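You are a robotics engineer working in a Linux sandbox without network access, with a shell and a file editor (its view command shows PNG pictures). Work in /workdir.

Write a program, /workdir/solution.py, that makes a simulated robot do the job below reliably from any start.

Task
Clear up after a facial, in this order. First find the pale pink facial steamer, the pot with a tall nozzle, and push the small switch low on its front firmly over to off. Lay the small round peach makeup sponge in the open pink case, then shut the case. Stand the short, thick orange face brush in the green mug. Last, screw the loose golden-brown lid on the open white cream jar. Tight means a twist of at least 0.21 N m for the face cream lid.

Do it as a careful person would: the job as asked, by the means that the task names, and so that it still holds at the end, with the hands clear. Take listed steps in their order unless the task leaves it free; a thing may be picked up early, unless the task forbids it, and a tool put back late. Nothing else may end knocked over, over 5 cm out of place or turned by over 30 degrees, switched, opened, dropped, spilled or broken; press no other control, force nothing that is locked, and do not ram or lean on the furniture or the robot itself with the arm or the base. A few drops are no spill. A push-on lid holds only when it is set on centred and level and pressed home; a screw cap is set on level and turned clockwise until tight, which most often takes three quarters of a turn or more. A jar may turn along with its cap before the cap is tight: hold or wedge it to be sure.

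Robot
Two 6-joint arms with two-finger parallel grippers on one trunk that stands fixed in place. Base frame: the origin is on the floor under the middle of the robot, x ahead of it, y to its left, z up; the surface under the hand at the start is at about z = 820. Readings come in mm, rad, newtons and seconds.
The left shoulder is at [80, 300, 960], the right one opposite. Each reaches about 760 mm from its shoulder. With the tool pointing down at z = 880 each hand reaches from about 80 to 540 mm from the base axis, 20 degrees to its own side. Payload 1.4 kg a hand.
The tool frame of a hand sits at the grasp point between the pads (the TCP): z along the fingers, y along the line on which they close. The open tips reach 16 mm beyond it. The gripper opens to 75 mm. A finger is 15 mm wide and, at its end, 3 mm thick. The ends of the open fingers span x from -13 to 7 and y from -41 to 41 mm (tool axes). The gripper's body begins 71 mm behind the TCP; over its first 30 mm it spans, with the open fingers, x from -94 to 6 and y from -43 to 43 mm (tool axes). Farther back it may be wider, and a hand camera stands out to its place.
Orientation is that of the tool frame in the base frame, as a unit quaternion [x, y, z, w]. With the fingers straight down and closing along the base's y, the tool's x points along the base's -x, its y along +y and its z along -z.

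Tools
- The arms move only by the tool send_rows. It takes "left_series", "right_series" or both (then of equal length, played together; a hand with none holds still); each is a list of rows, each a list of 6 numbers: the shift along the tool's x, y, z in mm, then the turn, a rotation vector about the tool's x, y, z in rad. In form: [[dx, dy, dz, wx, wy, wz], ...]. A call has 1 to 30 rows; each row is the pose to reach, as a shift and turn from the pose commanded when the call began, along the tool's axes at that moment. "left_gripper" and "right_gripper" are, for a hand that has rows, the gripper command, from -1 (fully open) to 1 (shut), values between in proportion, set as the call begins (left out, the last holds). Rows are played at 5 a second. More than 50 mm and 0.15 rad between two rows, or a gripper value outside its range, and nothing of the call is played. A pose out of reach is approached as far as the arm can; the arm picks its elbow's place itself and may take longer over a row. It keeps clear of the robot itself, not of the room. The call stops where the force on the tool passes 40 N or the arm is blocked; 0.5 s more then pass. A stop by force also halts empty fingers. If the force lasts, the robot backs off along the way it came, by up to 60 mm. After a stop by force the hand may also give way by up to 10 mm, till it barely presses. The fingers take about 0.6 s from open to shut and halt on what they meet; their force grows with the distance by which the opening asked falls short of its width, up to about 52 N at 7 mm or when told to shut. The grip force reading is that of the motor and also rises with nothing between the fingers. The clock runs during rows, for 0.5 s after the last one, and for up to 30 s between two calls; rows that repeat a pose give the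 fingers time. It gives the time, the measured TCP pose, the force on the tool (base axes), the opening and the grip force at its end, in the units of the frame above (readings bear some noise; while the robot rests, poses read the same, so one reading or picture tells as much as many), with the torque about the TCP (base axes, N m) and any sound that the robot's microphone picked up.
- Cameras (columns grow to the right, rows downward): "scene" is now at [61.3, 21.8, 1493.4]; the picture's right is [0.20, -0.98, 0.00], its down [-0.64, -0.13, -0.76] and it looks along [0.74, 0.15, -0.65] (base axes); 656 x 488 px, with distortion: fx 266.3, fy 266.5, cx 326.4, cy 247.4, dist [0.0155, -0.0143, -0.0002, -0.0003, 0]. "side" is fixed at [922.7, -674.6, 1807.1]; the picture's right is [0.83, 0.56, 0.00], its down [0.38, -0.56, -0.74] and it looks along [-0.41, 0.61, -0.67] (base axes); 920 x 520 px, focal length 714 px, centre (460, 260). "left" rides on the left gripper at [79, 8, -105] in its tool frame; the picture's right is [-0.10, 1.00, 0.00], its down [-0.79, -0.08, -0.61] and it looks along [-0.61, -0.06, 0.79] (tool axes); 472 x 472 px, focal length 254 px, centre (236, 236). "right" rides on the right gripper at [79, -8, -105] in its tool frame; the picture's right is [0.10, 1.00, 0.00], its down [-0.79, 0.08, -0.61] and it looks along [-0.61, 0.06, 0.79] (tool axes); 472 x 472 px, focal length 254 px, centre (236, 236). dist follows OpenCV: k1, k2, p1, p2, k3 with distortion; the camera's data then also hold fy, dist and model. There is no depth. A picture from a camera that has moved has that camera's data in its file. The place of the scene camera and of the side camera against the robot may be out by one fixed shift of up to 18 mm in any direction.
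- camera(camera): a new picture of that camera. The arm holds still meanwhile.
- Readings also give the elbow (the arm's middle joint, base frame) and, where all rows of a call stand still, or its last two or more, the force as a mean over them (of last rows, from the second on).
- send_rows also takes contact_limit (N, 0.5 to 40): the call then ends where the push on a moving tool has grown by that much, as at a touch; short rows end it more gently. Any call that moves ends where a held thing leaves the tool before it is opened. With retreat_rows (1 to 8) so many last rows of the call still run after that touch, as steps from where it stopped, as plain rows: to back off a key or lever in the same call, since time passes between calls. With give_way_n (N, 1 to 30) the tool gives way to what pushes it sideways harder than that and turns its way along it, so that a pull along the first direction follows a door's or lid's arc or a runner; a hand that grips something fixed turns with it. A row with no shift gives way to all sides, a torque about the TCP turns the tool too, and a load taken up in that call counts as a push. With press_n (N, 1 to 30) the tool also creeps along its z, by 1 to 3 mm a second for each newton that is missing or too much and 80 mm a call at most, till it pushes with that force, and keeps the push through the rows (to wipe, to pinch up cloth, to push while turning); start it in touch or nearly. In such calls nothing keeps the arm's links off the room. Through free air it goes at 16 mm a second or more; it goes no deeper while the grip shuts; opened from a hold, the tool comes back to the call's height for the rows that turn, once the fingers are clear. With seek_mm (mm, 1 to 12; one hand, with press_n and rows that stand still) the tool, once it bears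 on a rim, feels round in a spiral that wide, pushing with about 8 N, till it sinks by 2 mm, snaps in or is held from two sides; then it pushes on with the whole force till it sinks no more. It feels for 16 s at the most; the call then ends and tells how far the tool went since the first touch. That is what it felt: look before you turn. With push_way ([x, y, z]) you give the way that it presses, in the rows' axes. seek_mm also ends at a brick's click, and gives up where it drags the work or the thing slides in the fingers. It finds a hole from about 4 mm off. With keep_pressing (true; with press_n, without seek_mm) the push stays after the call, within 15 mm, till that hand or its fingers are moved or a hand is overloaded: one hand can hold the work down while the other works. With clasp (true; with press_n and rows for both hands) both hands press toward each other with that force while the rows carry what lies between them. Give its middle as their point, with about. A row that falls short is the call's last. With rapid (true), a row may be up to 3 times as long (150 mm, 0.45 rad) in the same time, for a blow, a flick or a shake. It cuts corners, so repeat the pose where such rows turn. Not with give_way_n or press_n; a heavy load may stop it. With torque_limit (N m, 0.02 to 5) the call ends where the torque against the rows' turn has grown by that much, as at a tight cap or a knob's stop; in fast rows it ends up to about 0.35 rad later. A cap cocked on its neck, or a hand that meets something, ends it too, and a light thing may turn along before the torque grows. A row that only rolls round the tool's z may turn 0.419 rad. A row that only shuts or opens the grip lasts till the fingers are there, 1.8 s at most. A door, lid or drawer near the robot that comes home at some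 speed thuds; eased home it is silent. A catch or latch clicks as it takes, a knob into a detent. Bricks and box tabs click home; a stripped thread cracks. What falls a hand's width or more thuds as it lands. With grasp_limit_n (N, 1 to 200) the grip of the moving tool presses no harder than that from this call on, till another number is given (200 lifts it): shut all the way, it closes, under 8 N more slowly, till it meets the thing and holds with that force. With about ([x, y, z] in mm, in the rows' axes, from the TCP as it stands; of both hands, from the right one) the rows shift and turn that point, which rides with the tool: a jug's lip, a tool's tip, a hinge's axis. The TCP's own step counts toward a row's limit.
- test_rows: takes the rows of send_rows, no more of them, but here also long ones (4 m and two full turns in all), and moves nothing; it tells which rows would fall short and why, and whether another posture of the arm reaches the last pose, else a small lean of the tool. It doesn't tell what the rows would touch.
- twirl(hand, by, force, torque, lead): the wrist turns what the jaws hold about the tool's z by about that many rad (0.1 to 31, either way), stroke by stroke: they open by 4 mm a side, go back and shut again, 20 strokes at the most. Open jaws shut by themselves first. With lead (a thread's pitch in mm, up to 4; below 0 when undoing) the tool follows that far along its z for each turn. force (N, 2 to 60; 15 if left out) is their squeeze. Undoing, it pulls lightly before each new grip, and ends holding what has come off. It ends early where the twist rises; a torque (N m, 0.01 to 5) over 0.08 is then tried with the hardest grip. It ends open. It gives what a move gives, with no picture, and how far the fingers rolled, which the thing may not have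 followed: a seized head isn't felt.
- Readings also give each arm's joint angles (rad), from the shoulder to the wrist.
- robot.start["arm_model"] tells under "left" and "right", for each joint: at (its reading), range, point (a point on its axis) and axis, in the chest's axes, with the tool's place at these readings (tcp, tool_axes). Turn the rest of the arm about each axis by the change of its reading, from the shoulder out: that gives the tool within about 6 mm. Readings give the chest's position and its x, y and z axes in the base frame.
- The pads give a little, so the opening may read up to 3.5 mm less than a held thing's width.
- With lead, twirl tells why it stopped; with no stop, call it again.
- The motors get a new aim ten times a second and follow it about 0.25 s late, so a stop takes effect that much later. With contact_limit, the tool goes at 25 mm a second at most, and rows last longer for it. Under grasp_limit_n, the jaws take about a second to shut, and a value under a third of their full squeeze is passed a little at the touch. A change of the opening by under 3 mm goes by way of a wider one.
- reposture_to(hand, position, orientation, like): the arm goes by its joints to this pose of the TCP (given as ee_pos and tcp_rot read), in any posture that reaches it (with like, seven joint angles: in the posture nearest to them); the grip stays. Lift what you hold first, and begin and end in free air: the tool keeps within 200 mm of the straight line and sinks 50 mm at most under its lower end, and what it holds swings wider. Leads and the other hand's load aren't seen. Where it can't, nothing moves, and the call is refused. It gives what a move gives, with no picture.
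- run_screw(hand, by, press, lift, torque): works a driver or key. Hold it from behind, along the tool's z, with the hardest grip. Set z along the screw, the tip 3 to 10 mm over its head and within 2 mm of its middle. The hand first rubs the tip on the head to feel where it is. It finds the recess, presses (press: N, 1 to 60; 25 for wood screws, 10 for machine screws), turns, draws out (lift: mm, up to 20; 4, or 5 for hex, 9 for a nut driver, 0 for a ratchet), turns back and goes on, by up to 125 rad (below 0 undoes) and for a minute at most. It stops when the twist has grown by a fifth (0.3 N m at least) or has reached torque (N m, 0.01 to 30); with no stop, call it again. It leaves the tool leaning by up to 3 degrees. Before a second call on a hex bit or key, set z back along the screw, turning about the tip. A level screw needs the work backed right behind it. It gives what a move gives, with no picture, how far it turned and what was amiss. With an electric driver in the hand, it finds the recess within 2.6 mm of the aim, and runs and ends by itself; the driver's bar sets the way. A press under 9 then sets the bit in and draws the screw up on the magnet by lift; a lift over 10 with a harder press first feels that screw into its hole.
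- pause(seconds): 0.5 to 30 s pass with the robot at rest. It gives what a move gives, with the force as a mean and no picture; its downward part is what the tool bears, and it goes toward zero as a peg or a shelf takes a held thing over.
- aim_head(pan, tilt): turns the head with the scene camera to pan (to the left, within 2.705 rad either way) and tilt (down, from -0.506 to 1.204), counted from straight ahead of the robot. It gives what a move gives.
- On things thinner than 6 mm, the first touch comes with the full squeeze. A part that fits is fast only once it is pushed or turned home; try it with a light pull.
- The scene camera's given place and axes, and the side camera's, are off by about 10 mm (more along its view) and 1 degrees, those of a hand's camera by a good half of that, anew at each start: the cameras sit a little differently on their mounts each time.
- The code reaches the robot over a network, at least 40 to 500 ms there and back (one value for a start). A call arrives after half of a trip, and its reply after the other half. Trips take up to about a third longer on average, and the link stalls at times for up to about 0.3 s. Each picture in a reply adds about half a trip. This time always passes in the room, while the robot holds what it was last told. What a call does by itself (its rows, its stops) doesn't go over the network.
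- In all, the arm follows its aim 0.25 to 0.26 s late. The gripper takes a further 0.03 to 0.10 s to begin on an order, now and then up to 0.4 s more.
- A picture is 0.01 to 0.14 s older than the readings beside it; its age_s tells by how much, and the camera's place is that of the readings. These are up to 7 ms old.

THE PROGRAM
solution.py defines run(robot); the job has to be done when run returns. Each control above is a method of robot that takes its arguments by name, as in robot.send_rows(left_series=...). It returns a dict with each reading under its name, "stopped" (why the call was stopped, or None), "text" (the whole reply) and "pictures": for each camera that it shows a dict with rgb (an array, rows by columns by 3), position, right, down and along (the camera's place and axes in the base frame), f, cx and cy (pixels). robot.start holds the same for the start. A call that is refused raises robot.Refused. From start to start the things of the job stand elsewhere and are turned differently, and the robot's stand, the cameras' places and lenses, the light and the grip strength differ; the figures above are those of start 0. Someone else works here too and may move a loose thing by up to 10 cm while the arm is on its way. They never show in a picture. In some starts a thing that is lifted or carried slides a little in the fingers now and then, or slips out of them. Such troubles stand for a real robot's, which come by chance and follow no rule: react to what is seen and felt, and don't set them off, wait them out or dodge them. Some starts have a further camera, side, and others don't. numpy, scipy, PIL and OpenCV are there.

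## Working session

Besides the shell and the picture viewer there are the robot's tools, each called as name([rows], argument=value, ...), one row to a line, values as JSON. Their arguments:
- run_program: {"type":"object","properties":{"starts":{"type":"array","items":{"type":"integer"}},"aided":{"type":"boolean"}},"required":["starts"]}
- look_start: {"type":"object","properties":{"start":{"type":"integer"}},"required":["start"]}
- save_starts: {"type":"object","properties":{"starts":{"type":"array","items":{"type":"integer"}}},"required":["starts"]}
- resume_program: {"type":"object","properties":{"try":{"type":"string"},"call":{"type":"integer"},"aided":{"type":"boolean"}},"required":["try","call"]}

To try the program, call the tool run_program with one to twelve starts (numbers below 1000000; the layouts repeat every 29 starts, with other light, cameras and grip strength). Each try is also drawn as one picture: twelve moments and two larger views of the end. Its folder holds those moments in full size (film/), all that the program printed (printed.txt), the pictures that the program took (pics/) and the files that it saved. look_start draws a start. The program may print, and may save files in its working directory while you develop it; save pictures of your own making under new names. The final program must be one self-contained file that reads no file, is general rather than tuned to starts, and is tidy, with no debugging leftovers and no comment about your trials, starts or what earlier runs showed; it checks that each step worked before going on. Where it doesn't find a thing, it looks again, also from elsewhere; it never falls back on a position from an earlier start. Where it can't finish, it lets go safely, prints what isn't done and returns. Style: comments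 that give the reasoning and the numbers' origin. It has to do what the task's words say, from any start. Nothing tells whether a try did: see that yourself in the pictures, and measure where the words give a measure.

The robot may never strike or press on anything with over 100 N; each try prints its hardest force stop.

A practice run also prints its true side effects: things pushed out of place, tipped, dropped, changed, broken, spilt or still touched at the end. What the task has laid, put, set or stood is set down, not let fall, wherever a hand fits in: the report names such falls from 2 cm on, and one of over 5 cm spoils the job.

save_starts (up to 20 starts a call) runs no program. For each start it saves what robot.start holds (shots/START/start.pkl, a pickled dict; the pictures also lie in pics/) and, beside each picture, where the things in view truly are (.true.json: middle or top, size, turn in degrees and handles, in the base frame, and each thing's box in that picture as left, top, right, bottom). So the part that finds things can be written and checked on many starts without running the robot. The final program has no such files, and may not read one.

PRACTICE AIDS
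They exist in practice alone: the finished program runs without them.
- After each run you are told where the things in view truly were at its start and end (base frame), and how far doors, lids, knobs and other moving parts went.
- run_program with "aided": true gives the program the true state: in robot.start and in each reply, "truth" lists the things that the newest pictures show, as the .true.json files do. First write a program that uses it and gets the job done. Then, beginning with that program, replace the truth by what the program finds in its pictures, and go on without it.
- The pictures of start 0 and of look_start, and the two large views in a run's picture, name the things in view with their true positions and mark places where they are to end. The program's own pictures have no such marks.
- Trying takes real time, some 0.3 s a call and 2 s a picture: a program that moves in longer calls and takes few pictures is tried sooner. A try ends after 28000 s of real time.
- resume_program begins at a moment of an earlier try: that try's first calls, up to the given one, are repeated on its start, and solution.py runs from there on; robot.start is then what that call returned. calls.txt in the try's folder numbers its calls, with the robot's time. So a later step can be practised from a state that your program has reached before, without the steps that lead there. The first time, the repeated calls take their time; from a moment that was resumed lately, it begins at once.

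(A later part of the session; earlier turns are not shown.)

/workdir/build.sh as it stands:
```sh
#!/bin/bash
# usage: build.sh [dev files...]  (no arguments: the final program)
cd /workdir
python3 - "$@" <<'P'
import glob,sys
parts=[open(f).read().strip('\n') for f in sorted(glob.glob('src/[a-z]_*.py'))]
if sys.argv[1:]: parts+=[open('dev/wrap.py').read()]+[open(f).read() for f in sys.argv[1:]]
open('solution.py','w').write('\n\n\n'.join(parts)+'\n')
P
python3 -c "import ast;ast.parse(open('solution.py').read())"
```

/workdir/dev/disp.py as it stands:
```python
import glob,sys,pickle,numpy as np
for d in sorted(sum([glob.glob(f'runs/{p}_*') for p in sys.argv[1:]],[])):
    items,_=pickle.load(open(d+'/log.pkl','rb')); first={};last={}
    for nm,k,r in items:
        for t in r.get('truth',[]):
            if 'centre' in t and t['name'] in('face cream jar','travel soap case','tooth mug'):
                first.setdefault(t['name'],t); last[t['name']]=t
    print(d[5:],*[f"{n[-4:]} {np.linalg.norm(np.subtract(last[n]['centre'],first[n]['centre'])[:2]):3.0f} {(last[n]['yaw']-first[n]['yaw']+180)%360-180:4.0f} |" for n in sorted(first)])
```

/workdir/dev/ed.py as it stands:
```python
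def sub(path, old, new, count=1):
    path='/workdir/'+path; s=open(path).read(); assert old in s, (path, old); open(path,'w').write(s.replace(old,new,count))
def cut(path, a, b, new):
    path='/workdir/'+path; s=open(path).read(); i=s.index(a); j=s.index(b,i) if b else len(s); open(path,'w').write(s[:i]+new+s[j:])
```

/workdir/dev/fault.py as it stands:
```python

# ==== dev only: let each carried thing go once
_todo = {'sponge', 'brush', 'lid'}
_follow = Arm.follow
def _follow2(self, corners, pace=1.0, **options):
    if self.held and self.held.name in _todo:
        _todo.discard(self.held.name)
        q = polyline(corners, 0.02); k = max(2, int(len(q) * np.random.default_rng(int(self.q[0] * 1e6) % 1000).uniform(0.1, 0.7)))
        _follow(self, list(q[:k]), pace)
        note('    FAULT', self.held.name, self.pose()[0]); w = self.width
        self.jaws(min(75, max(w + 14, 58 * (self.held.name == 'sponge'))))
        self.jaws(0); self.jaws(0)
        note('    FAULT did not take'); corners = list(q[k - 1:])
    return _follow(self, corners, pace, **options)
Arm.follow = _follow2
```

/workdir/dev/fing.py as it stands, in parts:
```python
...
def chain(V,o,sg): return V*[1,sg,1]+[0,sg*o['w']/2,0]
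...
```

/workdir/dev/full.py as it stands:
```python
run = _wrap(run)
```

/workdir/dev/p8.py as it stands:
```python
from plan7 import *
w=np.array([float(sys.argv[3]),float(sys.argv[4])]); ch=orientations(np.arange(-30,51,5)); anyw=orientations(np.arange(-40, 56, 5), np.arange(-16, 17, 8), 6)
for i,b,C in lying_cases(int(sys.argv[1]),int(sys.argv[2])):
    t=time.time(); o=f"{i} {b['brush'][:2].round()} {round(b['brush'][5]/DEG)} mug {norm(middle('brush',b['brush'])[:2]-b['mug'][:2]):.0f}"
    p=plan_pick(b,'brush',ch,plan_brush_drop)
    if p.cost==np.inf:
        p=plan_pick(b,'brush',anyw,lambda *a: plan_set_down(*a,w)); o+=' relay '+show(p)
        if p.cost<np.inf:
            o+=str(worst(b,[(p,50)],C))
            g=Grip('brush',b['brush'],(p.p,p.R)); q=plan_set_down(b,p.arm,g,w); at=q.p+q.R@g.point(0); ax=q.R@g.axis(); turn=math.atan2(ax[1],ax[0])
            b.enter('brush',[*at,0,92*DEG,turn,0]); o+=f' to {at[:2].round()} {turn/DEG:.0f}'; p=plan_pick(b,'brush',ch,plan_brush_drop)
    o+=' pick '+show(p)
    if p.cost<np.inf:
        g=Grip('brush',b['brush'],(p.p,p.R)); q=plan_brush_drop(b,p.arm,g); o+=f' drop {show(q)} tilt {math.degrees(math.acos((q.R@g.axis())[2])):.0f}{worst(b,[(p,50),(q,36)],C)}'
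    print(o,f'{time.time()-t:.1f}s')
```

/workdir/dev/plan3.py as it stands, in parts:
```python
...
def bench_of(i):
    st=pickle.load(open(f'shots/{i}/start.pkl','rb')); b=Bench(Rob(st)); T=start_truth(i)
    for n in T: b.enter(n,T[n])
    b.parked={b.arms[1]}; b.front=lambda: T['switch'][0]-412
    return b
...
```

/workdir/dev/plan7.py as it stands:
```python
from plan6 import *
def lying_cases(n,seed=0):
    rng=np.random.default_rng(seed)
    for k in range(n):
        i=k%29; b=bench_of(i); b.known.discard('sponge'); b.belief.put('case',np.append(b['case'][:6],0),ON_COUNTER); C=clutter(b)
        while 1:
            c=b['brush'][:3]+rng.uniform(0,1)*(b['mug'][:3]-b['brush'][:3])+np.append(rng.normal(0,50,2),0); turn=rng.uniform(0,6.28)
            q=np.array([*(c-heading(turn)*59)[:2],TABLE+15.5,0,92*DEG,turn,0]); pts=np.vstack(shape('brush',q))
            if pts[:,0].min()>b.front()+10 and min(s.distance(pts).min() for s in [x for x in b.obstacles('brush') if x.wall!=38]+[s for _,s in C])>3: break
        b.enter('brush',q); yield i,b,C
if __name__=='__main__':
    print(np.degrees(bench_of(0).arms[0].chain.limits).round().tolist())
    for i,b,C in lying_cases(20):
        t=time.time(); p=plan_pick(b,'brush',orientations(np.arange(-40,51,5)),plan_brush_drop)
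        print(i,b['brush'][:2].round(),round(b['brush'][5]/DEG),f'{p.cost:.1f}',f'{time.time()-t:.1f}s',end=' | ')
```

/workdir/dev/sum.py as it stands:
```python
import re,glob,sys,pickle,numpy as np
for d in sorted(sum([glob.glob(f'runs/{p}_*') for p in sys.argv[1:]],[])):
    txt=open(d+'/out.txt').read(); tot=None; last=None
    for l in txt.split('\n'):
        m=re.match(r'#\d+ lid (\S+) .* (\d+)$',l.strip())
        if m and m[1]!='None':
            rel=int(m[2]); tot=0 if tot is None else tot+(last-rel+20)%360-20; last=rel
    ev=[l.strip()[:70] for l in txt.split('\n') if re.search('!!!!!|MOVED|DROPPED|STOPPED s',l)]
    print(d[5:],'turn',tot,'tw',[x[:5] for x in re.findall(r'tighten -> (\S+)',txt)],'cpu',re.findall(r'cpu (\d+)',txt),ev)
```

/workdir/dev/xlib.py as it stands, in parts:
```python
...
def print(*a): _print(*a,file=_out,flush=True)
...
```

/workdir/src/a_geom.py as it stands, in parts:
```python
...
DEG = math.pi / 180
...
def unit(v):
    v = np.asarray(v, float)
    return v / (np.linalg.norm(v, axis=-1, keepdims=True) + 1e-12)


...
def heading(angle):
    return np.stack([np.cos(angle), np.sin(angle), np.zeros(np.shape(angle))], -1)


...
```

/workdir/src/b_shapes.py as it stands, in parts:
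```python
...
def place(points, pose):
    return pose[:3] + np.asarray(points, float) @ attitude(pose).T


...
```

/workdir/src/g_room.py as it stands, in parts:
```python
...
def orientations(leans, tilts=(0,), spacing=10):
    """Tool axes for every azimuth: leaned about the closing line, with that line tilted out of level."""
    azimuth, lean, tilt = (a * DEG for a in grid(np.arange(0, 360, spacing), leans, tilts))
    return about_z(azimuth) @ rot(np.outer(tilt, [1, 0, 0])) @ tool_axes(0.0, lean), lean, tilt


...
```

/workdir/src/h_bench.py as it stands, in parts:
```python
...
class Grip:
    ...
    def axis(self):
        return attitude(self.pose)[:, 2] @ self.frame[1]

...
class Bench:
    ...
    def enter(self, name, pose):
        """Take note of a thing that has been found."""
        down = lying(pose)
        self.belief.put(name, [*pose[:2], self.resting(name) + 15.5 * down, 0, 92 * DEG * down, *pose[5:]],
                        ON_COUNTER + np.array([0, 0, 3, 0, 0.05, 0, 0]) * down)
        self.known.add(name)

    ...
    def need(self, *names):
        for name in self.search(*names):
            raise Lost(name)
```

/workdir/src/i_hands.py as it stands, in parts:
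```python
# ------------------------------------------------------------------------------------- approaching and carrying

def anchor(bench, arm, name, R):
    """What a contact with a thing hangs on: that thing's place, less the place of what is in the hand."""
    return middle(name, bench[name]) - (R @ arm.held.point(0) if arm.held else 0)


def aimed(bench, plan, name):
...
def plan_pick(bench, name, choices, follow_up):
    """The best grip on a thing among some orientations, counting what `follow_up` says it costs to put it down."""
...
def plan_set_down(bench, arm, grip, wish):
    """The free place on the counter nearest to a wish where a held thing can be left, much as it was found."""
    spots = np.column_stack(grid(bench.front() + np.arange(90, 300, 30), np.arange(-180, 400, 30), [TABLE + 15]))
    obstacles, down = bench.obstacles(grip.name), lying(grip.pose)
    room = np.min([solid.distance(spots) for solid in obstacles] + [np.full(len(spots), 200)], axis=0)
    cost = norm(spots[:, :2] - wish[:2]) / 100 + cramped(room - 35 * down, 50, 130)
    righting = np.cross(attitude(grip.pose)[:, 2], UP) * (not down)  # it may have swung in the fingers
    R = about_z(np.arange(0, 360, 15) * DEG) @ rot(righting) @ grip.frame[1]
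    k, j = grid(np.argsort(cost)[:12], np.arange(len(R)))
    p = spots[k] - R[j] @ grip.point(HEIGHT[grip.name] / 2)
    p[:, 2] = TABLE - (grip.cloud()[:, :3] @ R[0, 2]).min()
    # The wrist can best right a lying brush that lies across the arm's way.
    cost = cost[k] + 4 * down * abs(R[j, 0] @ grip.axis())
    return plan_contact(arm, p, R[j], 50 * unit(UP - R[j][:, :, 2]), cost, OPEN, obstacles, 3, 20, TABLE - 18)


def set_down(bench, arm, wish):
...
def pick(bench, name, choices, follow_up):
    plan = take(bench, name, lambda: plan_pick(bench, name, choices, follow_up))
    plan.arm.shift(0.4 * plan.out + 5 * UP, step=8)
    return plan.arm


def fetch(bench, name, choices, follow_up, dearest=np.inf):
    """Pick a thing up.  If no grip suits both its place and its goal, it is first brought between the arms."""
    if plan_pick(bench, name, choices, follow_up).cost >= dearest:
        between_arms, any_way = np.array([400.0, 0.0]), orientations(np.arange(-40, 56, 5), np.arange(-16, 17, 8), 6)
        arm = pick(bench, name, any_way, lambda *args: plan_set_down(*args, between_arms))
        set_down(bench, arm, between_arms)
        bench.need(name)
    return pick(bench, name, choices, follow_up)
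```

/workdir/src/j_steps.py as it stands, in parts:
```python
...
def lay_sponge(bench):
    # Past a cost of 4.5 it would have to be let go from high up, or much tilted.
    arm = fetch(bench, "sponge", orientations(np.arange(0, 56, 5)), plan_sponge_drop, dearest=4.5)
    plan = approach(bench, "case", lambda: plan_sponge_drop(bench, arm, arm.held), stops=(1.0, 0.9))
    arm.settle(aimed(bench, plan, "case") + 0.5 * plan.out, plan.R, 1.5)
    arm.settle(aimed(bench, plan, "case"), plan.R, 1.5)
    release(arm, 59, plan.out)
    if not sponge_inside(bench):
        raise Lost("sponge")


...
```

```bash
cd /workdir && cat > dev/p9.py <<'P'
from plan6 import *
ch=orientations(np.arange(-30,51,5))
b=bench_of(int(sys.argv[1])); b.known={'mug','brush'}; print(b['mug'][:2])
for x in (360,440,520):
  for y in (0,100,200,300):
    o=f'{x} {y:4d}'
    for h in range(-120,121,30):
        c=np.array([x,y,0.])-heading(h*DEG)*59
        b.enter('brush',[*c[:2],0,0,92*DEG,h*DEG,0]); o+=f" {plan_pick(b,'brush',ch,plan_brush_drop).cost:4.1f}"
    print(o,flush=True)
P
(timeout 550 python3 dev/p9.py 1 > /tmp/a.txt & timeout 550 python3 dev/p9.py 8 > /tmp/b.txt; wait); paste /tmp/a.txt /tmp/b.txt
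```

```text
[453.74 387.28]	[573. 490.]
360    0  3.8  inf  inf  inf  inf  3.8  0.7  7.7  7.6	360    0  3.8  inf  inf  inf  inf  3.8  0.7  inf  inf
360  100  0.7  2.8  7.1  7.2  4.0  2.2  0.7  0.8  7.7	360  100  0.7  2.7  7.0  7.1  3.9  2.1  0.7  0.8  inf
360  200  0.6  0.9  2.7  3.7  3.6  inf  inf  inf  1.3	360  200  0.6  0.9  2.6  3.6  3.6  2.1  0.7  0.6  1.3
360  300  0.7  0.6  1.3  inf  inf  inf  inf  inf  2.3	360  300  0.7  0.6  1.3  2.6  2.8  2.6  1.3  0.6  0.7
440    0  inf  inf  inf  inf  inf  inf  1.4  1.4  7.6	440    0  inf  inf  inf  inf  inf  inf  1.4  1.4  inf
440  100  0.9  7.7  inf  inf  inf  inf  1.5  0.8  7.6	440  100  0.9  7.7  inf  inf  inf  inf  1.5  0.8  inf
440  200  0.7  2.1  7.3  inf  inf  7.3  inf  inf  inf	440  200  0.7  2.1  7.2  inf  inf  7.2  2.1  0.7  1.6
440  300  0.8  0.7  3.7  inf  inf  inf  inf  inf  inf	440  300  0.8  0.7  3.6  7.2  inf  8.4  4.4  2.9  0.8
520    0  inf  inf  inf  inf  inf  inf  inf  1.2  7.6	520    0  inf  inf  inf  inf  inf  inf  inf  1.2  inf
520  100  inf  inf  inf  inf  inf  inf  inf  0.8  9.8	520  100  inf  inf  inf  inf  inf  inf  inf  0.8  inf
520  200  0.7  inf  inf  inf  inf  inf  inf  inf  inf	520  200  0.7  inf  inf  inf  inf  inf  inf  0.8  inf
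520  300  0.9  2.4  inf  inf  inf  inf  inf  inf  inf	520  300  0.9  2.4  inf  inf  inf  inf  inf  inf  1.5
```

```bash
cd /workdir && python3 - <<'P'
import sys; sys.path.insert(0,'dev')
from ed import *
sub('src/i_hands.py','''    # The wrist can best right a lying brush that lies across the arm's way.
    cost = cost[k] + 4 * down * abs(R[j, 0] @ grip.axis())''','''    # The wrist can best right a lying brush that lies across the arm's way, its head 20 degrees back toward it.
    away = (R[j] @ grip.axis() * unit(spots[k] - arm.chain.foot)).sum(1)
    cost = cost[k] + 8 * down * abs(away + 0.33)''')
P
(timeout 550 python3 dev/p8.py 24 0 400 0 > /tmp/a.txt & timeout 550 python3 dev/p8.py 24 0 420 220 > /tmp/b.txt; wait); cat /tmp/a.txt; echo; grep -c 'pick INF' /tmp/a.txt /tmp/b.txt
```

```text
0 [443. 462.] 6 mug 70 relay INF pick INF 1.2s
1 [411. 266.] 1 mug 121 relay 5.0l l25 r11 b70 to [506. -60.] -149 pick INF 2.4s
2 [396. 319.] 63 mug 101 relay 7.9l l17 r-113 b78 to [612. 233.] -117 pick INF 3.8s
3 [394. 390.] 353 mug 140 relay 4.3l l5 r-22 b68 to [ 319. -137.] 53 pick 2.3l l25 r84 b50 drop 1.4l l65 r1 b116 tilt 4 4.4s
4 [500. 258.] 140 mug 138 relay 5.2l l22 r-30 b89 to [525. -28.] 80 pick INF 3.0s
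5 [548. 209.] 112 mug 267 pick 5.7l l10 r101 b69 drop 3.4l l75 r0 b131 tilt 7 0.7s
6 [541. 465.] 122 mug 135 relay 5.0l l13 r-80 b50 to [422. 243.] 107 pick INF 2.5s
7 [516. 315.] 86 mug 126 relay 7.4l l9 r-92 b70 to [431. 247.] 116 pick INF 2.9s
8 [569. 347.] 54 mug 100 relay 10.9l l52 r54 b86 to [ 397. -189.] 9 pick INF 1.7s
9 [481. 349.] 19 mug 200 relay 9.7l l52 r1 b111 to [567.  -2.] -101 pick INF 3.1s
10 [567. 449.] 209 mug 105 pick 9.3l l50 r14 b118 drop 9.0l l30 r115 b56 tilt 12 0.2s
11 [299. 411.] 334 mug 126 relay 4.2l l30 r106 b132 to [374. 214.] 109 pick 0.9l l30 r81 b118 drop 0.7l l60 r-1 b123 tilt 2 5.2s
12 [423. 429.] 264 mug 94 pick 4.9l l15 r-91 b98 drop 3.9l l70 r-0 b129 tilt 8 0.5s
13 [547. 506.] 262 mug 82 pick 6.6l l10 r-105 b57 drop 3.7l l75 r2 b130 tilt 7 0.3s
14 [453. 491.] 311 mug 92 relay 4.2l l0 r-64 b40(7, 'folded glasses') to [366. 182.] 101 pick 6.2l l10 r89 b114 drop 3.5l l75 r2 b145 tilt 7 3.0s
15 [356. 574.] 350 mug 38 relay INF pick INF 1.3s
16 [465. 388.] 263 mug 153 relay 2.4l l20 r82 b82 to [459. -37.] -157 pick 1.7l l30 r-95 b62 drop 1.3l l60 r-0 b108 tilt 4 4.9s
17 [389. 442.] 6 mug 88 relay INF pick INF 1.3s
18 [448. 393.] 211 mug 100 pick 7.8l l50 r22 b145 drop 7.3l l30 r-98 b86 tilt 12 0.3s
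19 [423. 310.] 104 mug 136 relay 3.4l l9 r-74 b79 to [457.  -2.] -151 pick 0.9l l30 r-86 b60 drop 0.7l l60 r2 b120 tilt 2 5.3s
20 [476. 379.] 345 mug 112 relay 5.5l l19 r-15 b35 to [434. 291.] -120 pick 0.7l l30 r-81 b102 drop 0.5l l60 r-0 b123 tilt 2 2.2s
21 [572. 257.] 305 mug 354 relay 4.1l l31 r-42 b38 to [453. -26.] -145 pick 2.9l l30 r-84 b43 drop 2.3l l60 r1 b93 tilt 6 3.2s
22 [429. 338.] 15 mug 148 relay 2.7l l10 r4 b52 to [ 376. -111.] 60 pick 1.9l l25 r88 b50 drop 1.0l l65 r2 b136 tilt 2 4.4s
23 [408. 356.] 4 mug 154 relay 3.2l l10 r-2 b60 to [431. 323.] -116 pick 1.7l l30 r-86 b107 drop 1.4l l60 r1 b115 tilt 4 5.7s

/tmp/a.txt:10
/tmp/b.txt:7
```

```bash
cd /workdir && python3 - <<'P'
import sys; sys.path.insert(0,'dev')
from ed import *
sub('src/i_hands.py','''def fetch(bench, name, choices, follow_up, dearest=np.inf):
    """Pick a thing up.  If no grip suits both its place and its goal, it is first brought between the arms."""
    if plan_pick(bench, name, choices, follow_up).cost >= dearest:
        between_arms, any_way = np.array([400.0, 0.0]), orientations(np.arange(-40, 56, 5), np.arange(-16, 17, 8), 6)
        arm = pick(bench, name, any_way, lambda *args: plan_set_down(*args, between_arms))
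        set_down(bench, arm, between_arms)
        bench.need(name)''','''def fetch(bench, name, choices, follow_up, via=BEFORE_LEFT_ARM, dearest=np.inf):
    """Pick a thing up.  If no grip suits both its place and its goal, it is first set down in a handier place."""
    if plan_pick(bench, name, choices, follow_up).cost >= dearest:
        any_way = orientations(np.arange(-40, 56, 5), np.arange(-16, 17, 8), 6)
        set_down(bench, pick(bench, name, any_way, lambda *args: plan_set_down(*args, via)), via)
        bench.need(name)''')
sub('src/i_hands.py','''approaching and carrying

''','''approaching and carrying

# Where a thing is best left for a new grip: in easy reach of both hands, or of the left one in all its postures.
BETWEEN_ARMS, BEFORE_LEFT_ARM = np.array([400.0, 0.0]), np.array([420.0, 220.0])


''')
sub('src/j_steps.py','plan_sponge_drop, dearest=4.5)','plan_sponge_drop, BETWEEN_ARMS, dearest=4.5)')
P
./build.sh dev/full.py dev/fault.py; cat dev/plan3.py | head -20; timeout 560 python3 dev/plan6.py 0 2>&1 | cut -c1-200
```

```text
from plan1 import *
def bench_of(i):
    st=pickle.load(open(f'shots/{i}/start.pkl','rb')); b=Bench(Rob(st)); T=start_truth(i)
    for n in T: b.enter(n,T[n])
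    b.parked={b.arms[1]}; b.front=lambda: T['switch'][0]-412
    return b
def show(p):
    if p.cost==np.inf: return 'INF'
    q=np.degrees(p.arm.chain.solve(p.p,p.R)).round()
    return f"{p.cost:.1f}{p.arm.side[0]} l{math.degrees(math.acos(-p.R[2,2])):.0f} r{q[5]:.0f} b{q[2]:.0f}"
if __name__=='__main__':
  for i in range(29):
    b=bench_of(i); o=f'{i:2d}'
    p=plan_switch(b,8.3); o+=' sw '+show(p)
    if p.cost<np.inf: o+=f" az {math.degrees(math.atan2(p.R[1,2],p.R[0,2])):.0f} gap {clearance(p.arm,p.p[None],p.R[None],3.5,b.obstacles('switch'),floor=0)[0]:.0f} floor {clearance(p.arm,p.p[None],p.R[None],3.5,[])[0]:.1f}"
    print(o,flush=True)
[('comb', [38.0, 145.0, 822.0], [120.0, 36.0, 5.0]), ('electric toothbrush', [-308.0, -545.0, 840.0], [29.0, 29.0, 243.0]), ('electric toothbrush', [-298.0, -660.0, 840.0], [29.0, 29.0, 243.0]), ('fol
 0 sp 0.4 shut 1.3 br 0.5 lid 0.1 r378 stroke 7.6
 1 sp 6.4R shut 1.2 br 0.6 lid 0.2 slide 0.6 back 0.6 r392 stroke 7.9
 2 sp 1.2 shut 1.0 br 0.5 lid 0.1 slide 0.3 back 0.3 r365 stroke 7.3
 3 sp 0.9 shut 1.1 br 0.5 lid 0.1 slide 0.5 back 0.5 r365 stroke 7.3
 4 sp 0.1 shut 1.1 br 0.4 lid 0.2 slide 0.7 back 0.7 r365 stroke 7.3
 5 sp 0.4 shut 1.1 br 0.5 lid 0.2 r360 stroke 7.2
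 6 sp 0.2 shut 1.1 br 0.4 lid 0.4 slide 1.6 back 1.6 r365 stroke 7.3
 7 sp 0.4 shut 1.3 br 0.4 lid 0.2 slide 0.8 back 0.8 r365 stroke 7.3
 8 sp 1.0 shut 1.1 br 0.6 lid 0.1 slide 0.2 back 0.2 r365 stroke 7.3
 9 sp 0.4 shut 1.7 br 0.5 lid 0.1 slide 0.6 back 0.6 r365 stroke 7.3
10 sp 1.2 shut 1.0 br 0.5 lid 0.2 slide 0.6 back 0.6 r365 stroke 7.3
11 sp 1.1 shut 0.8 br 0.4 lid 0.2 slide 1.2 back 1.2 r365 stroke 7.3
12 sp 1.9 shut 1.1 br 0.4 lid 0.1 r316 stroke 6.3
13 sp 0.8 shut 0.7 br 0.5 lid 0.1 slide 0.4 back 0.4 r365 stroke 7.3
14 sp 0.5 shut 0.8 br 0.4 lid 0.5 slide 1.7 back 1.7 r365 stroke 7.3
15 sp 0.5 shut 1.9 br 0.5 lid 0.7 slide 2.1 back 2.1 r365 stroke 7.3
16 sp 0.6 shut 1.5 br 0.5 lid 0.1 r351 stroke 7.0
17 sp 0.7 shut 1.8 br 0.4 lid 0.5 slide 1.8 back 1.8 r365 stroke 7.3
18 sp 0.7 shut 2.0 br 0.4 lid 0.6 slide 1.5 back 2.0 r365 stroke 7.3
19 sp 0.8 shut 1.6 br 0.4 lid 0.1 r331 stroke 6.6
20 sp 1.6 shut 1.0 br 0.4 lid 0.7 slide 2.1 back 2.1 r365 stroke 7.3
21 sp 1.7 shut 2.1 br 0.6 lid 0.1 slide 0.3 back 0.3 r365 stroke 7.3
22 sp 4.2 shut 1.1 br 0.4 lid 0.1 slide 0.2 back 0.2 r365 stroke 7.3
23 sp 1.6 shut 0.7 br 0.5 lid 0.6 slide 1.9 back 1.9 r365 stroke 7.3
24 sp 0.4 shut 0.7 br 0.5 lid 0.1 r358 stroke 7.2
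25 sp 0.4 shut 1.0 br 0.6 lid 2.0 slide 1.8 back 2.0 r365 stroke 7.3
26 sp 0.3 shut 1.0 br 0.4 lid 0.1 r319 stroke 6.4
27 sp 4.1R shut 0.7 br 1.0 lid 0.1 r295 stroke 5.9
28 sp 2.7R shut 1.2 br 0.6 lid 0.2 slide 1.1 back 1.1 r365 stroke 7.3
```

run_program(starts=[213,214,216,217], aided=true)

```text
start 213: the program ran to its end; ended at 580 s after 282 calls; force stops 0; side effects: none; picture: runs/038_start213/film.png
truly, at the start (base frame, mm): steamer switch middle [726.0, 115.0, 836.0], turned to 9.0 degrees (shut -9.0, open 9.0); makeup sponge middle [610.0, -20.0, 834.0]; travel soap case top [464.0, -162.0, 823.0], turned 140.0 degrees; travel soap case lid middle [438.0, -193.0, 892.0], turned to 100.0 degrees (shut 0.0, open 140.0); silicone face brush middle [606.0, 203.0, 879.0], turned -67.0 degrees; mint mug top [527.0, 525.0, 824.0], turned -98.0 degrees; face cream jar middle [480.0, 249.0, 843.0], turned -70.0 degrees; electric toothbrush middle [419.0, -430.0, 840.0], turned -90.0 degrees; travel soap case middle [464.0, -162.0, 838.0], turned 140.0 degrees; mouthwash bottle middle [450.0, -500.0, 904.0], turned -90.0 degrees; mouthwash cap middle [450.0, -500.0, 982.0], turned -90.0 degrees; folded glasses middle [650.0, 370.0, 841.0], turned -85.0 degrees; tooth mug middle [525.0, 510.0, 869.0], turned -98.0 degrees; nail polish cap middle [650.0, -250.0, 858.0], turned -90.0 degrees; electric toothbrush middle [429.0, -545.0, 840.0], turned -90.0 degrees; nail polish bottle middle [650.0, -250.0, 837.0], turned -90.0 degrees
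truly, at the end (base frame, mm): steamer switch middle [727.0, 115.0, 836.0], turned to -9.0 degrees (shut -9.0, open 9.0); makeup sponge middle [466.0, -160.0, 838.0]; travel soap case top [466.0, -160.0, 823.0], turned 140.0 degrees; travel soap case lid middle [466.0, -160.0, 859.0], turned to -0.0 degrees (shut 0.0, open 140.0); silicone face brush middle [528.0, 525.0, 883.0], turned -2.0 degrees; mint mug top [527.0, 525.0, 824.0], turned -98.0 degrees; face cream jar middle [479.0, 250.0, 843.0], turned -60.0 degrees; face cream lid middle [479.0, 250.0, 864.0], turned 145.0 degrees; folded glasses middle [650.0, 370.0, 841.0], turned -85.0 degrees; tooth mug middle [525.0, 510.0, 869.0], turned -98.0 degrees; left bench drawer middle [560.0, 346.0, 669.0], slid to 0.0 (shut 0.0, open 400.0); comb middle [765.0, 260.0, 822.0], turned -82.0 degrees; jade bangle middle [755.0, 390.0, 825.0], turned -90.0 degrees; water jug middle [682.0, 536.0, 895.0], turned -120.0 degrees; UV start key middle [842.0, 255.0, 865.0], slid to -0.0 (shut 0.0, open 3.0); mouthwash cap middle [450.0, -500.0, 982.0], turned -90.0 degrees
truly, parts that move: steamer switch turns from -9 (shut) to 9 (open) degrees: 9 at the start, -9 to 9 on the way, -9 at the end; travel soap case lid turns from 0 (shut) to 140 (open) degrees: 100 at the start, -0 to 100 on the way, -0 at the end; middle bench drawer slides from 0 (shut) to 400 (open) mm: 0 at the start, 0 to 0 on the way, 0 at the end; left bench drawer slides from 0 (shut) to 400 (open) mm: 0 at the start, 0 to 0 on the way, 0 at the end; ultrasonic start key slides from 0 (shut) to 3 (open) mm: -0 at the start, -0 to -0 on the way, -0 at the end; UV start key slides from 0 (shut) to 3 (open) mm: -0 at the start, -0 to -0 on the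 way, -0 at the end; steamer nozzle turns from 0 (shut) to 45 (open) degrees: -0 at the start, -0 to -0 on the way, -0 at the end; toothbrush key slides from 0 (shut) to 3 (open) mm: 0.3 at the start, 0.3 to 0.3 on the way, 0.3 at the end
! 65 the sponge is not where it was expected
! 128 the brush is not where it was expected
! 184 the lid is not where it was expected
All done.

start 214: the program ran to its end; ended at 507 s after 267 calls; force stops 0; side effects: none; picture: runs/038_start214/film.png
truly, at the start (base frame, mm): steamer switch middle [676.0, 165.0, 836.0], turned to 9.0 degrees (shut -9.0, open 9.0); makeup sponge middle [560.0, 30.0, 834.0]; travel soap case top [371.0, -161.0, 823.0], turned 51.0 degrees; travel soap case lid middle [339.0, -136.0, 892.0], turned to 100.0 degrees (shut 0.0, open 140.0); silicone face brush middle [468.0, 337.0, 879.0], turned -132.0 degrees; mint mug top [453.0, 460.0, 824.0], turned 131.0 degrees; face cream jar middle [533.0, 227.0, 843.0], turned 148.0 degrees; electric toothbrush middle [369.0, -380.0, 840.0], turned -90.0 degrees; mouthwash bottle middle [400.0, -450.0, 904.0], turned -90.0 degrees; travel soap case middle [371.0, -161.0, 838.0], turned 51.0 degrees; mouthwash cap middle [400.0, -450.0, 982.0], turned -90.0 degrees; electric toothbrush middle [379.0, -495.0, 840.0], turned -90.0 degrees; tooth mug middle [443.0, 472.0, 869.0], turned 131.0 degrees; nail polish cap middle [600.0, -200.0, 858.0], turned -90.0 degrees; nail polish bottle middle [600.0, -200.0, 837.0], turned -90.0 degrees; face cream lid middle [420.0, 90.0, 826.0], turned -90.0 degrees
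truly, at the end (base frame, mm): steamer switch middle [676.0, 165.0, 836.0], turned to -9.0 degrees (shut -9.0, open 9.0); makeup sponge middle [374.0, -164.0, 838.0]; travel soap case top [373.0, -162.0, 823.0], turned 52.0 degrees; travel soap case lid middle [374.0, -163.0, 859.0], turned to 0.1 degrees (shut 0.0, open 140.0); silicone face brush middle [454.0, 462.0, 883.0], turned -84.0 degrees; mint mug top [453.0, 460.0, 824.0], turned 131.0 degrees; face cream jar middle [531.0, 224.0, 843.0], turned 118.0 degrees; face cream lid middle [531.0, 224.0, 864.0], turned 77.0 degrees; folded glasses middle [600.0, 420.0, 841.0], turned -85.0 degrees; comb middle [715.0, 310.0, 822.0], turned -82.0 degrees; tooth mug middle [443.0, 472.0, 869.0], turned 131.0 degrees; facial steamer middle [764.0, 160.0, 927.0], turned -90.0 degrees; UV start key middle [792.0, 305.0, 865.0], slid to -0.0 (shut 0.0, open 3.0); jade bangle middle [705.0, 440.0, 825.0], turned -90.0 degrees; left bench drawer middle [510.0, 396.0, 669.0], slid to 0.0 (shut 0.0, open 400.0); mouthwash cap middle [400.0, -450.0, 982.0], turned -90.0 degrees
truly, parts that move: steamer switch turns from -9 (shut) to 9 (open) degrees: 9 at the start, -9 to 9 on the way, -9 at the end; travel soap case lid turns from 0 (shut) to 140 (open) degrees: 100 at the start, 0.1 to 100 on the way, 0.1 at the end; hand soap pump slides from 0 (shut) to 12 (open) mm: -0 at the start, -0 to -0 on the way, -0 at the end; left bench drawer slides from 0 (shut) to 400 (open) mm: 0 at the start, 0 to 0 on the way, 0 at the end; UV start key slides from 0 (shut) to 3 (open) mm: -0 at the start, -0 to -0 on the way, -0 at the end; steamer nozzle turns from 0 (shut) to 45 (open) degrees: -0 at the start, -0 to -0 on the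 way, -0 at the end; middle bench drawer slides from 0 (shut) to 400 (open) mm: 0 at the start, 0 to 0 on the way, 0 at the end; toothbrush key slides from 0 (shut) to 3 (open) mm: 0.3 at the start, 0.3 to 0.3 on the way, 0.3 at the end
! 57 the sponge is not where it was expected
! 115 the brush is not where it was expected
! 156 the lid is not where it was expected
All done.

start 216: the program ran to its end; ended at 460 s after 263 calls; force stops 0; side effects: face brush was dropped, not set down; picture: runs/038_start216/film.png
truly, at the start (base frame, mm): steamer switch middle [726.0, 165.0, 836.0], turned to 9.0 degrees (shut -9.0, open 9.0); makeup sponge middle [610.0, 30.0, 834.0]; travel soap case top [399.0, -7.0, 823.0], turned 13.0 degrees; travel soap case lid middle [390.0, 33.0, 892.0], turned to 100.0 degrees (shut 0.0, open 140.0); silicone face brush middle [604.0, 242.0, 879.0], turned 77.0 degrees; mint mug top [469.0, 490.0, 824.0], turned 31.0 degrees; face cream jar middle [457.0, 295.0, 843.0], turned -49.0 degrees; electric toothbrush middle [419.0, -380.0, 840.0], turned -90.0 degrees; mouthwash bottle middle [450.0, -450.0, 904.0], turned -90.0 degrees; tooth mug middle [482.0, 498.0, 869.0], turned 31.0 degrees; electric toothbrush middle [429.0, -495.0, 840.0], turned -90.0 degrees; face cream lid middle [470.0, 90.0, 826.0], turned -90.0 degrees; nail polish cap middle [650.0, -200.0, 858.0], turned -90.0 degrees; nail polish bottle middle [650.0, -200.0, 837.0], turned -90.0 degrees; folded glasses middle [650.0, 420.0, 841.0], turned -85.0 degrees; left bench drawer middle [560.0, 396.0, 669.0], slid to 0.0 (shut 0.0, open 400.0)
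truly, at the end (base frame, mm): steamer switch middle [726.0, 165.0, 836.0], turned to -9.0 degrees (shut -9.0, open 9.0); makeup sponge middle [399.0, -8.0, 838.0]; travel soap case top [400.0, -9.0, 823.0], turned 13.0 degrees; travel soap case lid middle [400.0, -10.0, 859.0], turned to -0.0 degrees (shut 0.0, open 140.0); silicone face brush middle [467.0, 486.0, 883.0], turned 127.0 degrees; mint mug top [469.0, 490.0, 824.0], turned 31.0 degrees; face cream jar middle [455.0, 296.0, 843.0], turned -55.0 degrees; face cream lid middle [455.0, 296.0, 864.0], turned 108.0 degrees; tooth mug middle [482.0, 498.0, 869.0], turned 31.0 degrees; folded glasses middle [650.0, 420.0, 841.0], turned -85.0 degrees; left bench drawer middle [560.0, 396.0, 669.0], slid to 0.0 (shut 0.0, open 400.0); travel soap case middle [400.0, -9.0, 838.0], turned 13.0 degrees; comb middle [765.0, 310.0, 822.0], turned -82.0 degrees; jade bangle middle [755.0, 440.0, 825.0], turned -90.0 degrees; mouthwash cap middle [450.0, -450.0, 982.0], turned -90.0 degrees; water jug middle [682.0, 586.0, 895.0], turned -120.0 degrees
truly, parts that move: steamer switch turns from -9 (shut) to 9 (open) degrees: 9 at the start, -9 to 9 on the way, -9 at the end; travel soap case lid turns from 0 (shut) to 140 (open) degrees: 100 at the start, -0 to 100 on the way, -0 at the end; left bench drawer slides from 0 (shut) to 400 (open) mm: 0 at the start, 0 to 0 on the way, 0 at the end; middle bench drawer slides from 0 (shut) to 400 (open) mm: 0 at the start, 0 to 0 on the way, 0 at the end; hand soap pump slides from 0 (shut) to 12 (open) mm: -0 at the start, -0 to -0 on the way, -0 at the end; UV start key slides from 0 (shut) to 3 (open) mm: -0 at the start, -0 to -0 on the way, -0 at the end; steamer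 nozzle turns from 0 (shut) to 45 (open) degrees: -0 at the start, -0 to -0 on the way, -0 at the end; nail lamp key slides from 0 (shut) to 3 (open) mm: -0 at the start, -0 to -0 on the way, -0 at the end
! 51 the sponge is not where it was expected
! 118 the brush is not where it was expected
! 142 the lid is not where it was expected
All done.

start 217: the program ran to its end; ended at 392 s after 160 calls; force stops 0; side effects: none; picture: runs/038_start217/film.png
truly, at the start (base frame, mm): steamer switch middle [676.0, 165.0, 836.0], turned to 9.0 degrees (shut -9.0, open 9.0); makeup sponge middle [560.0, 30.0, 834.0]; travel soap case top [406.0, -160.0, 823.0], turned -37.0 degrees; travel soap case lid middle [430.0, -127.0, 892.0], turned to 100.0 degrees (shut 0.0, open 140.0); silicone face brush middle [473.0, 354.0, 879.0], turned 38.0 degrees; mint mug top [402.0, 469.0, 824.0], turned -172.0 degrees; face cream jar middle [561.0, 149.0, 843.0], turned 126.0 degrees; electric toothbrush middle [369.0, -380.0, 840.0], turned -90.0 degrees; travel soap case middle [406.0, -160.0, 838.0], turned -37.0 degrees; mouthwash bottle middle [400.0, -450.0, 904.0], turned -90.0 degrees; mouthwash cap middle [400.0, -450.0, 982.0], turned -90.0 degrees; tooth mug middle [387.0, 467.0, 869.0], turned -172.0 degrees; electric toothbrush middle [379.0, -495.0, 840.0], turned -90.0 degrees; nail polish cap middle [600.0, -200.0, 858.0], turned -90.0 degrees; nail polish bottle middle [600.0, -200.0, 837.0], turned -90.0 degrees; face cream lid middle [420.0, 90.0, 826.0], turned -90.0 degrees
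truly, at the end (base frame, mm): steamer switch middle [676.0, 165.0, 836.0], turned to -9.0 degrees (shut -9.0, open 9.0); makeup sponge middle [404.0, -161.0, 838.0]; travel soap case top [405.0, -161.0, 823.0], turned -37.0 degrees; travel soap case lid middle [405.0, -162.0, 859.0], turned to -0.0 degrees (shut 0.0, open 140.0); silicone face brush middle [472.0, 470.0, 834.0], turned -42.0 degrees; face cream jar middle [561.0, 149.0, 843.0], turned 126.0 degrees; mouthwash cap middle [400.0, -450.0, 982.0], turned -90.0 degrees; tooth mug middle [387.0, 467.0, 869.0], turned -172.0 degrees; mouthwash bottle middle [400.0, -450.0, 904.0], turned -90.0 degrees; hand soap pump middle [459.0, -550.0, 975.0], slid to -0.0 (shut 0.0, open 12.0); toothbrush middle [400.0, -651.0, 827.0], turned -90.0 degrees; electric toothbrush middle [379.0, -495.0, 840.0], turned -90.0 degrees; hand soap bottle middle [470.0, -550.0, 886.0], turned -90.0 degrees; electric toothbrush middle [369.0, -380.0, 840.0], turned -90.0 degrees
truly, parts that move: steamer switch turns from -9 (shut) to 9 (open) degrees: 9 at the start, -9 to 9 on the way, -9 at the end; travel soap case lid turns from 0 (shut) to 140 (open) degrees: 100 at the start, -0 to 100 on the way, -0 at the end; hand soap pump slides from 0 (shut) to 12 (open) mm: -0 at the start, -0 to -0 on the way, -0 at the end; left bench drawer slides from 0 (shut) to 400 (open) mm: 0 at the start, 0 to 0 on the way, 0 at the end; steamer nozzle turns from 0 (shut) to 45 (open) degrees: -0 at the start, -0 to -0 on the way, -0 at the end; UV start key slides from 0 (shut) to 3 (open) mm: -0 at the start, -0 to -0 on the way, -0 at the end; middle bench drawer slides from 0 (shut) to 400 (open) mm: 0 at the start, 0 to 0 on the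 way, 0 at the end; toothbrush key slides from 0 (shut) to 3 (open) mm: 0.3 at the start, 0.3 to 0.3 on the way, 0.3 at the end
! 40 the sponge is not where it was expected
! 70 the sponge is not where it was expected
! 153 the brush is not where it was expected
! 160 there is no way to get a hand at the brush
! 160 there is no way to get a hand at the brush
! 160 there is no way to get a hand at the brush
! 160 there is no way to get a hand at the brush
! 160 there is no way to get a hand at the brush
Not done: stand the brush in the mug; screw the lid tight on the jar.  Stopped because there is no way to get a hand at the brush.
```

```bash
cd /workdir; python3 dev/sum.py 038; python3 dev/disp.py 038; grep -n ' lid \|tighten\|=====' runs/038_start214/out.txt | grep -v look | tail -62 | sed -e 's/gap \[[^]]*\]//' | cut -c1-200
```

```text
038_start213 turn 176 tw ['0.295'] cpu ['30'] ["!!!!! #65 Lost('the sponge is not where it was expected') ['stow_spong", "!!!!! #128 Lost('the brush is not where it was expected') ['stand_brus", "!!!!! #184 Lost('the lid is not where it was expected') ['screw_lid', "]
038_start214 turn 180 tw ['0.28'] cpu ['45'] ["DROPPED ['jar']", "DROPPED ['jar', 'switch']", "!!!!! #57 Lost('the sponge is not where it was expected') ['stow_spong", "!!!!! #115 Lost('the brush is not where it was expected') ['stand_brus", "!!!!! #156 Lost('the lid is not where it was expected') ['screw_lid', "]
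038_start216 turn 180 tw ['0.305'] cpu ['25'] ["!!!!! #51 Lost('the sponge is not where it was expected') ['stow_spong", "!!!!! #118 Lost('the brush is not where it was expected') ['stand_brus", "!!!!! #142 Lost('the lid is not where it was expected') ['screw_lid', "]
038_start217 turn None tw [] cpu ['40'] ["!!!!! #40 Lost('the sponge is not where it was expected') ['stow_spong", "!!!!! #70 Lost('the sponge is not where it was expected') ['stow_spong", "!!!!! #153 Lost('the brush is not where it was expected') ['stand_brus", "!!!!! #160 Trouble('there is no way to get a hand at the brush') ['sta", "!!!!! #160 Trouble('there is no way to get a hand at the brush') ['sta", "!!!!! #160 Trouble('there is no way to get a hand at the brush') ['sta", "!!!!! #160 Trouble('there is no way to get a hand at the brush') ['sta", "!!!!! #160 Trouble('there is no way to get a hand at the brush') ['sta"]
038_start213  jar   1   10 |  mug   0    0 | case   3    0 |
038_start214  jar   4  -30 |  mug   0    0 | case   2    1 |
038_start216  jar   2   -6 |  mug   0    0 | case   2    0 |
038_start217  jar   0    0 |  mug   0    0 | case   1    0 |
1:===== prepare #0
13:===== switch_off #18
27:===== stow_sponge #34
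64:===== shut_case #88
73:===== stand_brush #98
107:===== screw_lid #143
114:#153 lid None [405.6  89.6 843.6] F [ 0.2 -1.1 -3.4] Tz 0.01 w 60.0  [(414, 94, 850, -90, 1), (533, 227, 843, 148, 0)] 122
116:    FAULT lid [457.9 116.2 899.3]
117:!!!!! #156 Lost('the lid is not where it was expected') ['screw_lid', 'seat_lid', 'approach', '_travel2', 'travel', '_follow2', 'jaws', 'send']
126:#174 lid None [454.2 115.8 845.2] F [ 1.9  0.3 -2.5] Tz -0.02 w 59.2  [(464, 122, 852, -85, 0), (533, 227, 843, 148, 0)] 127
134:#188 lid None [518.4 220.5 865.5] F [0.5 0.1 1.5] Tz 0.01 w 59.2  [(527, 228, 874, -75, 10), (533, 227, 843, 148, 0)] 137
135:#189 lid None [518.9 219.1 865.2] F [-4.7  1.5 -1.3] Tz 0.04 w 59.2  [(528, 229, 874, -75, 10), (533, 227, 843, 148, 0)] 137
136:#190 lid None [519.8 219.8 867. ] F [ 3.4 -0.3 -1.1] Tz 0.02 w 59.2  [(528, 228, 875, -75, 10), (533, 227, 843, 148, 0)] 137
138:#191 lid None [525.  218.5 863. ] F [-6.2  0.8 -0.9] Tz 0.02 w 59.2  [(534, 227, 872, -75, 10), (534, 227, 843, 147, 0)] 138
139:#192 lid None [531.2 216.9 858.2] F [-7.3  1.8 -0.6] Tz -0.03 w 59.2  [(541, 226, 866, -75, 0), (541, 226, 843, 147, 0)] 138
140:#193 lid 10.0 [530.5 218.1 856.1] F [ 5.7 -0.5 11. ] Tz 0.0 w 59.0  [(541, 226, 866, -75, 0), (541, 226, 843, 147, 0)] 138
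141:#194 lid 14.0 [532.2 218.2 855.7] F [-5.  -0.3 12.6] Tz 0.05 w 59.0  [(540, 224, 865, -174, 2), (541, 224, 844, 142, 2)] 44
142:#195 lid 0.0 [532.8 217.2 859.1] F [ 1.1 -0.   1.2] Tz 0.04 w 59.0  [(540, 224, 865, -174, 2), (541, 224, 844, 142, 2)] 44
150:#207 lid None [421.3 235.3 857.4] F [ 5.5 -1.4  0.2] Tz 0.04 w 60.3  [(430, 241, 865, -175, 0), (430, 241, 843, 141, 0)] 44
159:#218 lid 35.0 [416.7 234.7 849.4] F [ 2.2  0.2 30.4] Tz -0.02 w 58.2  [(430, 241, 865, -175, 0), (430, 241, 843, 141, 0)] 44
160:#219 lid 35.0 [417.1 235.4 848.9] F [ 3.4 -0.6 35.2] Tz 0.0 w 58.2  [(430, 241, 865, -175, 0), (430, 241, 843, 141, 0)] 44
161:#220 lid 35.0 [416.8 234.3 848.7] F [ 0.9 -0.1 35.3] Tz 0.05 w 58.2  [(430, 241, 864, 170, 0), (430, 241, 843, 141, 0)] 29
162:#221 lid 35.0 [416.8 233.9 848.4] F [ 1.3  0.5 36. ] Tz 0.07 w 58.2  [(430, 241, 864, 156, 0), (430, 241, 843, 141, 0)] 15
163:#222 lid 35.0 [416.8 233.9 848.3] F [-1.   1.1 34.3] Tz 0.07 w 58.2  [(430, 241, 864, 141, 0), (430, 241, 843, 141, 0)] 0
164:#223 lid 35.0 [416.9 234.2 848.4] F [-1.5  1.5 33.2] Tz 0.08 w 58.2  [(430, 241, 864, 126, 0), (430, 241, 843, 141, 0)] 345
165:#224 lid 35.0 [417.  232.9 848.4] F [ 2.1  0.6 35.4] Tz 0.17 w 58.2  [(430, 240, 864, 112, 1), (430, 240, 843, 138, 0)] 334
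166:#225 lid 35.0 [415.2 228.4 848.2] F [ 1.8 -0.8 34.8] Tz 0.15 w 58.2  [(428, 235, 864, 97, 1), (428, 235, 843, 124, 0)] 333
167:#226 lid 35.0 [412.4 226.7 848.2] F [-1.  -1.8 36. ] Tz 0.22 w 58.2  [(424, 231, 864, 82, 1), (425, 231, 843, 111, 0)] 331
168:#227 lid 35.0 [409.  226.8 848.1] F [ 0.1 -3.8 37. ] Tz 0.3 w 58.2  [(420, 231, 864, 66, 0), (421, 230, 843, 100, 0)] 326
169:#228 lid 2.0 [413.6 227.1 857.3] F [-0.2 -1.2  2.3] Tz 0.07 w 58.2  [(421, 231, 864, 65, 0), (421, 231, 843, 98, 0)] 327
170:#229 lid 2.0 [413.7 227.6 857.4] F [-0.2 -0.9  2.4] Tz -0.08 w 58.2  [(421, 232, 864, 79, 0), (421, 232, 843, 112, 0)] 327
178:#241 lid 35.0 [407.3 226.4 849.2] F [ 0.9 -0.2 30.8] Tz -0.05 w 60.2  [(421, 232, 864, 78, 0), (421, 232, 843, 111, 0)] 327
179:#242 lid 35.0 [407.2 225.7 848.6] F [ 2.5 -0.  35.3] Tz -0.02 w 60.2  [(421, 232, 864, 78, 0), (421, 232, 843, 111, 0)] 327
180:#243 lid 35.0 [406.8 225.4 848.3] F [-1.  -0.1 34.7] Tz 0.36 w 60.2  [(421, 232, 864, 66, 0), (421, 232, 843, 107, 0)] 319
181:#244 lid 2.0 [411.7 226.  857.6] F [-2.7  0.2  1. ] Tz 0.07 w 60.2  [(421, 232, 864, 64, 0), (421, 232, 843, 105, 0)] 319
182:#245 lid 2.0 [412.3 225.3 857.8] F [-3.8  0.7  0.2] Tz -0.08 w 60.2  [(422, 230, 864, 77, 0), (422, 230, 843, 119, 0)] 318
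184:    tighten -> 0.28
191:#264 lid None [522.1 217.4 857.1] F [-8.1  0.8  0.3] Tz 0.06 w 60.3  [(531, 224, 864, 77, 0), (531, 224, 843, 118, 0)] 319
```

```bash
cd /workdir && python3 dev/disp.py 026; ./build.sh dev/full.py
```

```text
026_start200  jar   6  -29 |  mug   0    0 | case  28   -2 |
026_start201  jar   5  -15 |  mug   0    0 | case   4    0 |
026_start202  jar   3  -24 |  mug   0    0 | case  24    4 |
026_start203  jar  14  -65 |  mug   0    0 | case   1    0 |
026_start204  jar  74  -56 |  mug   0    0 | case   3   -1 |
026_start205  jar  20  -58 |  mug   0    0 | case   4    1 |
026_start206  jar   3  -92 |  mug   0    0 | case   7    1 |
026_start207  jar   1  -44 |  mug   0    0 | case   6   -1 |
026_start208  jar   7  -53 |  mug   0    0 | case   1   -1 |
026_start209  jar   6  -56 |  mug   0    0 | case   7   -1 |
026_start210  jar   1  -23 |  mug   0    0 | case   2    0 |
026_start211  jar   2  -20 |  mug   0    0 | case   7   -1 |
```

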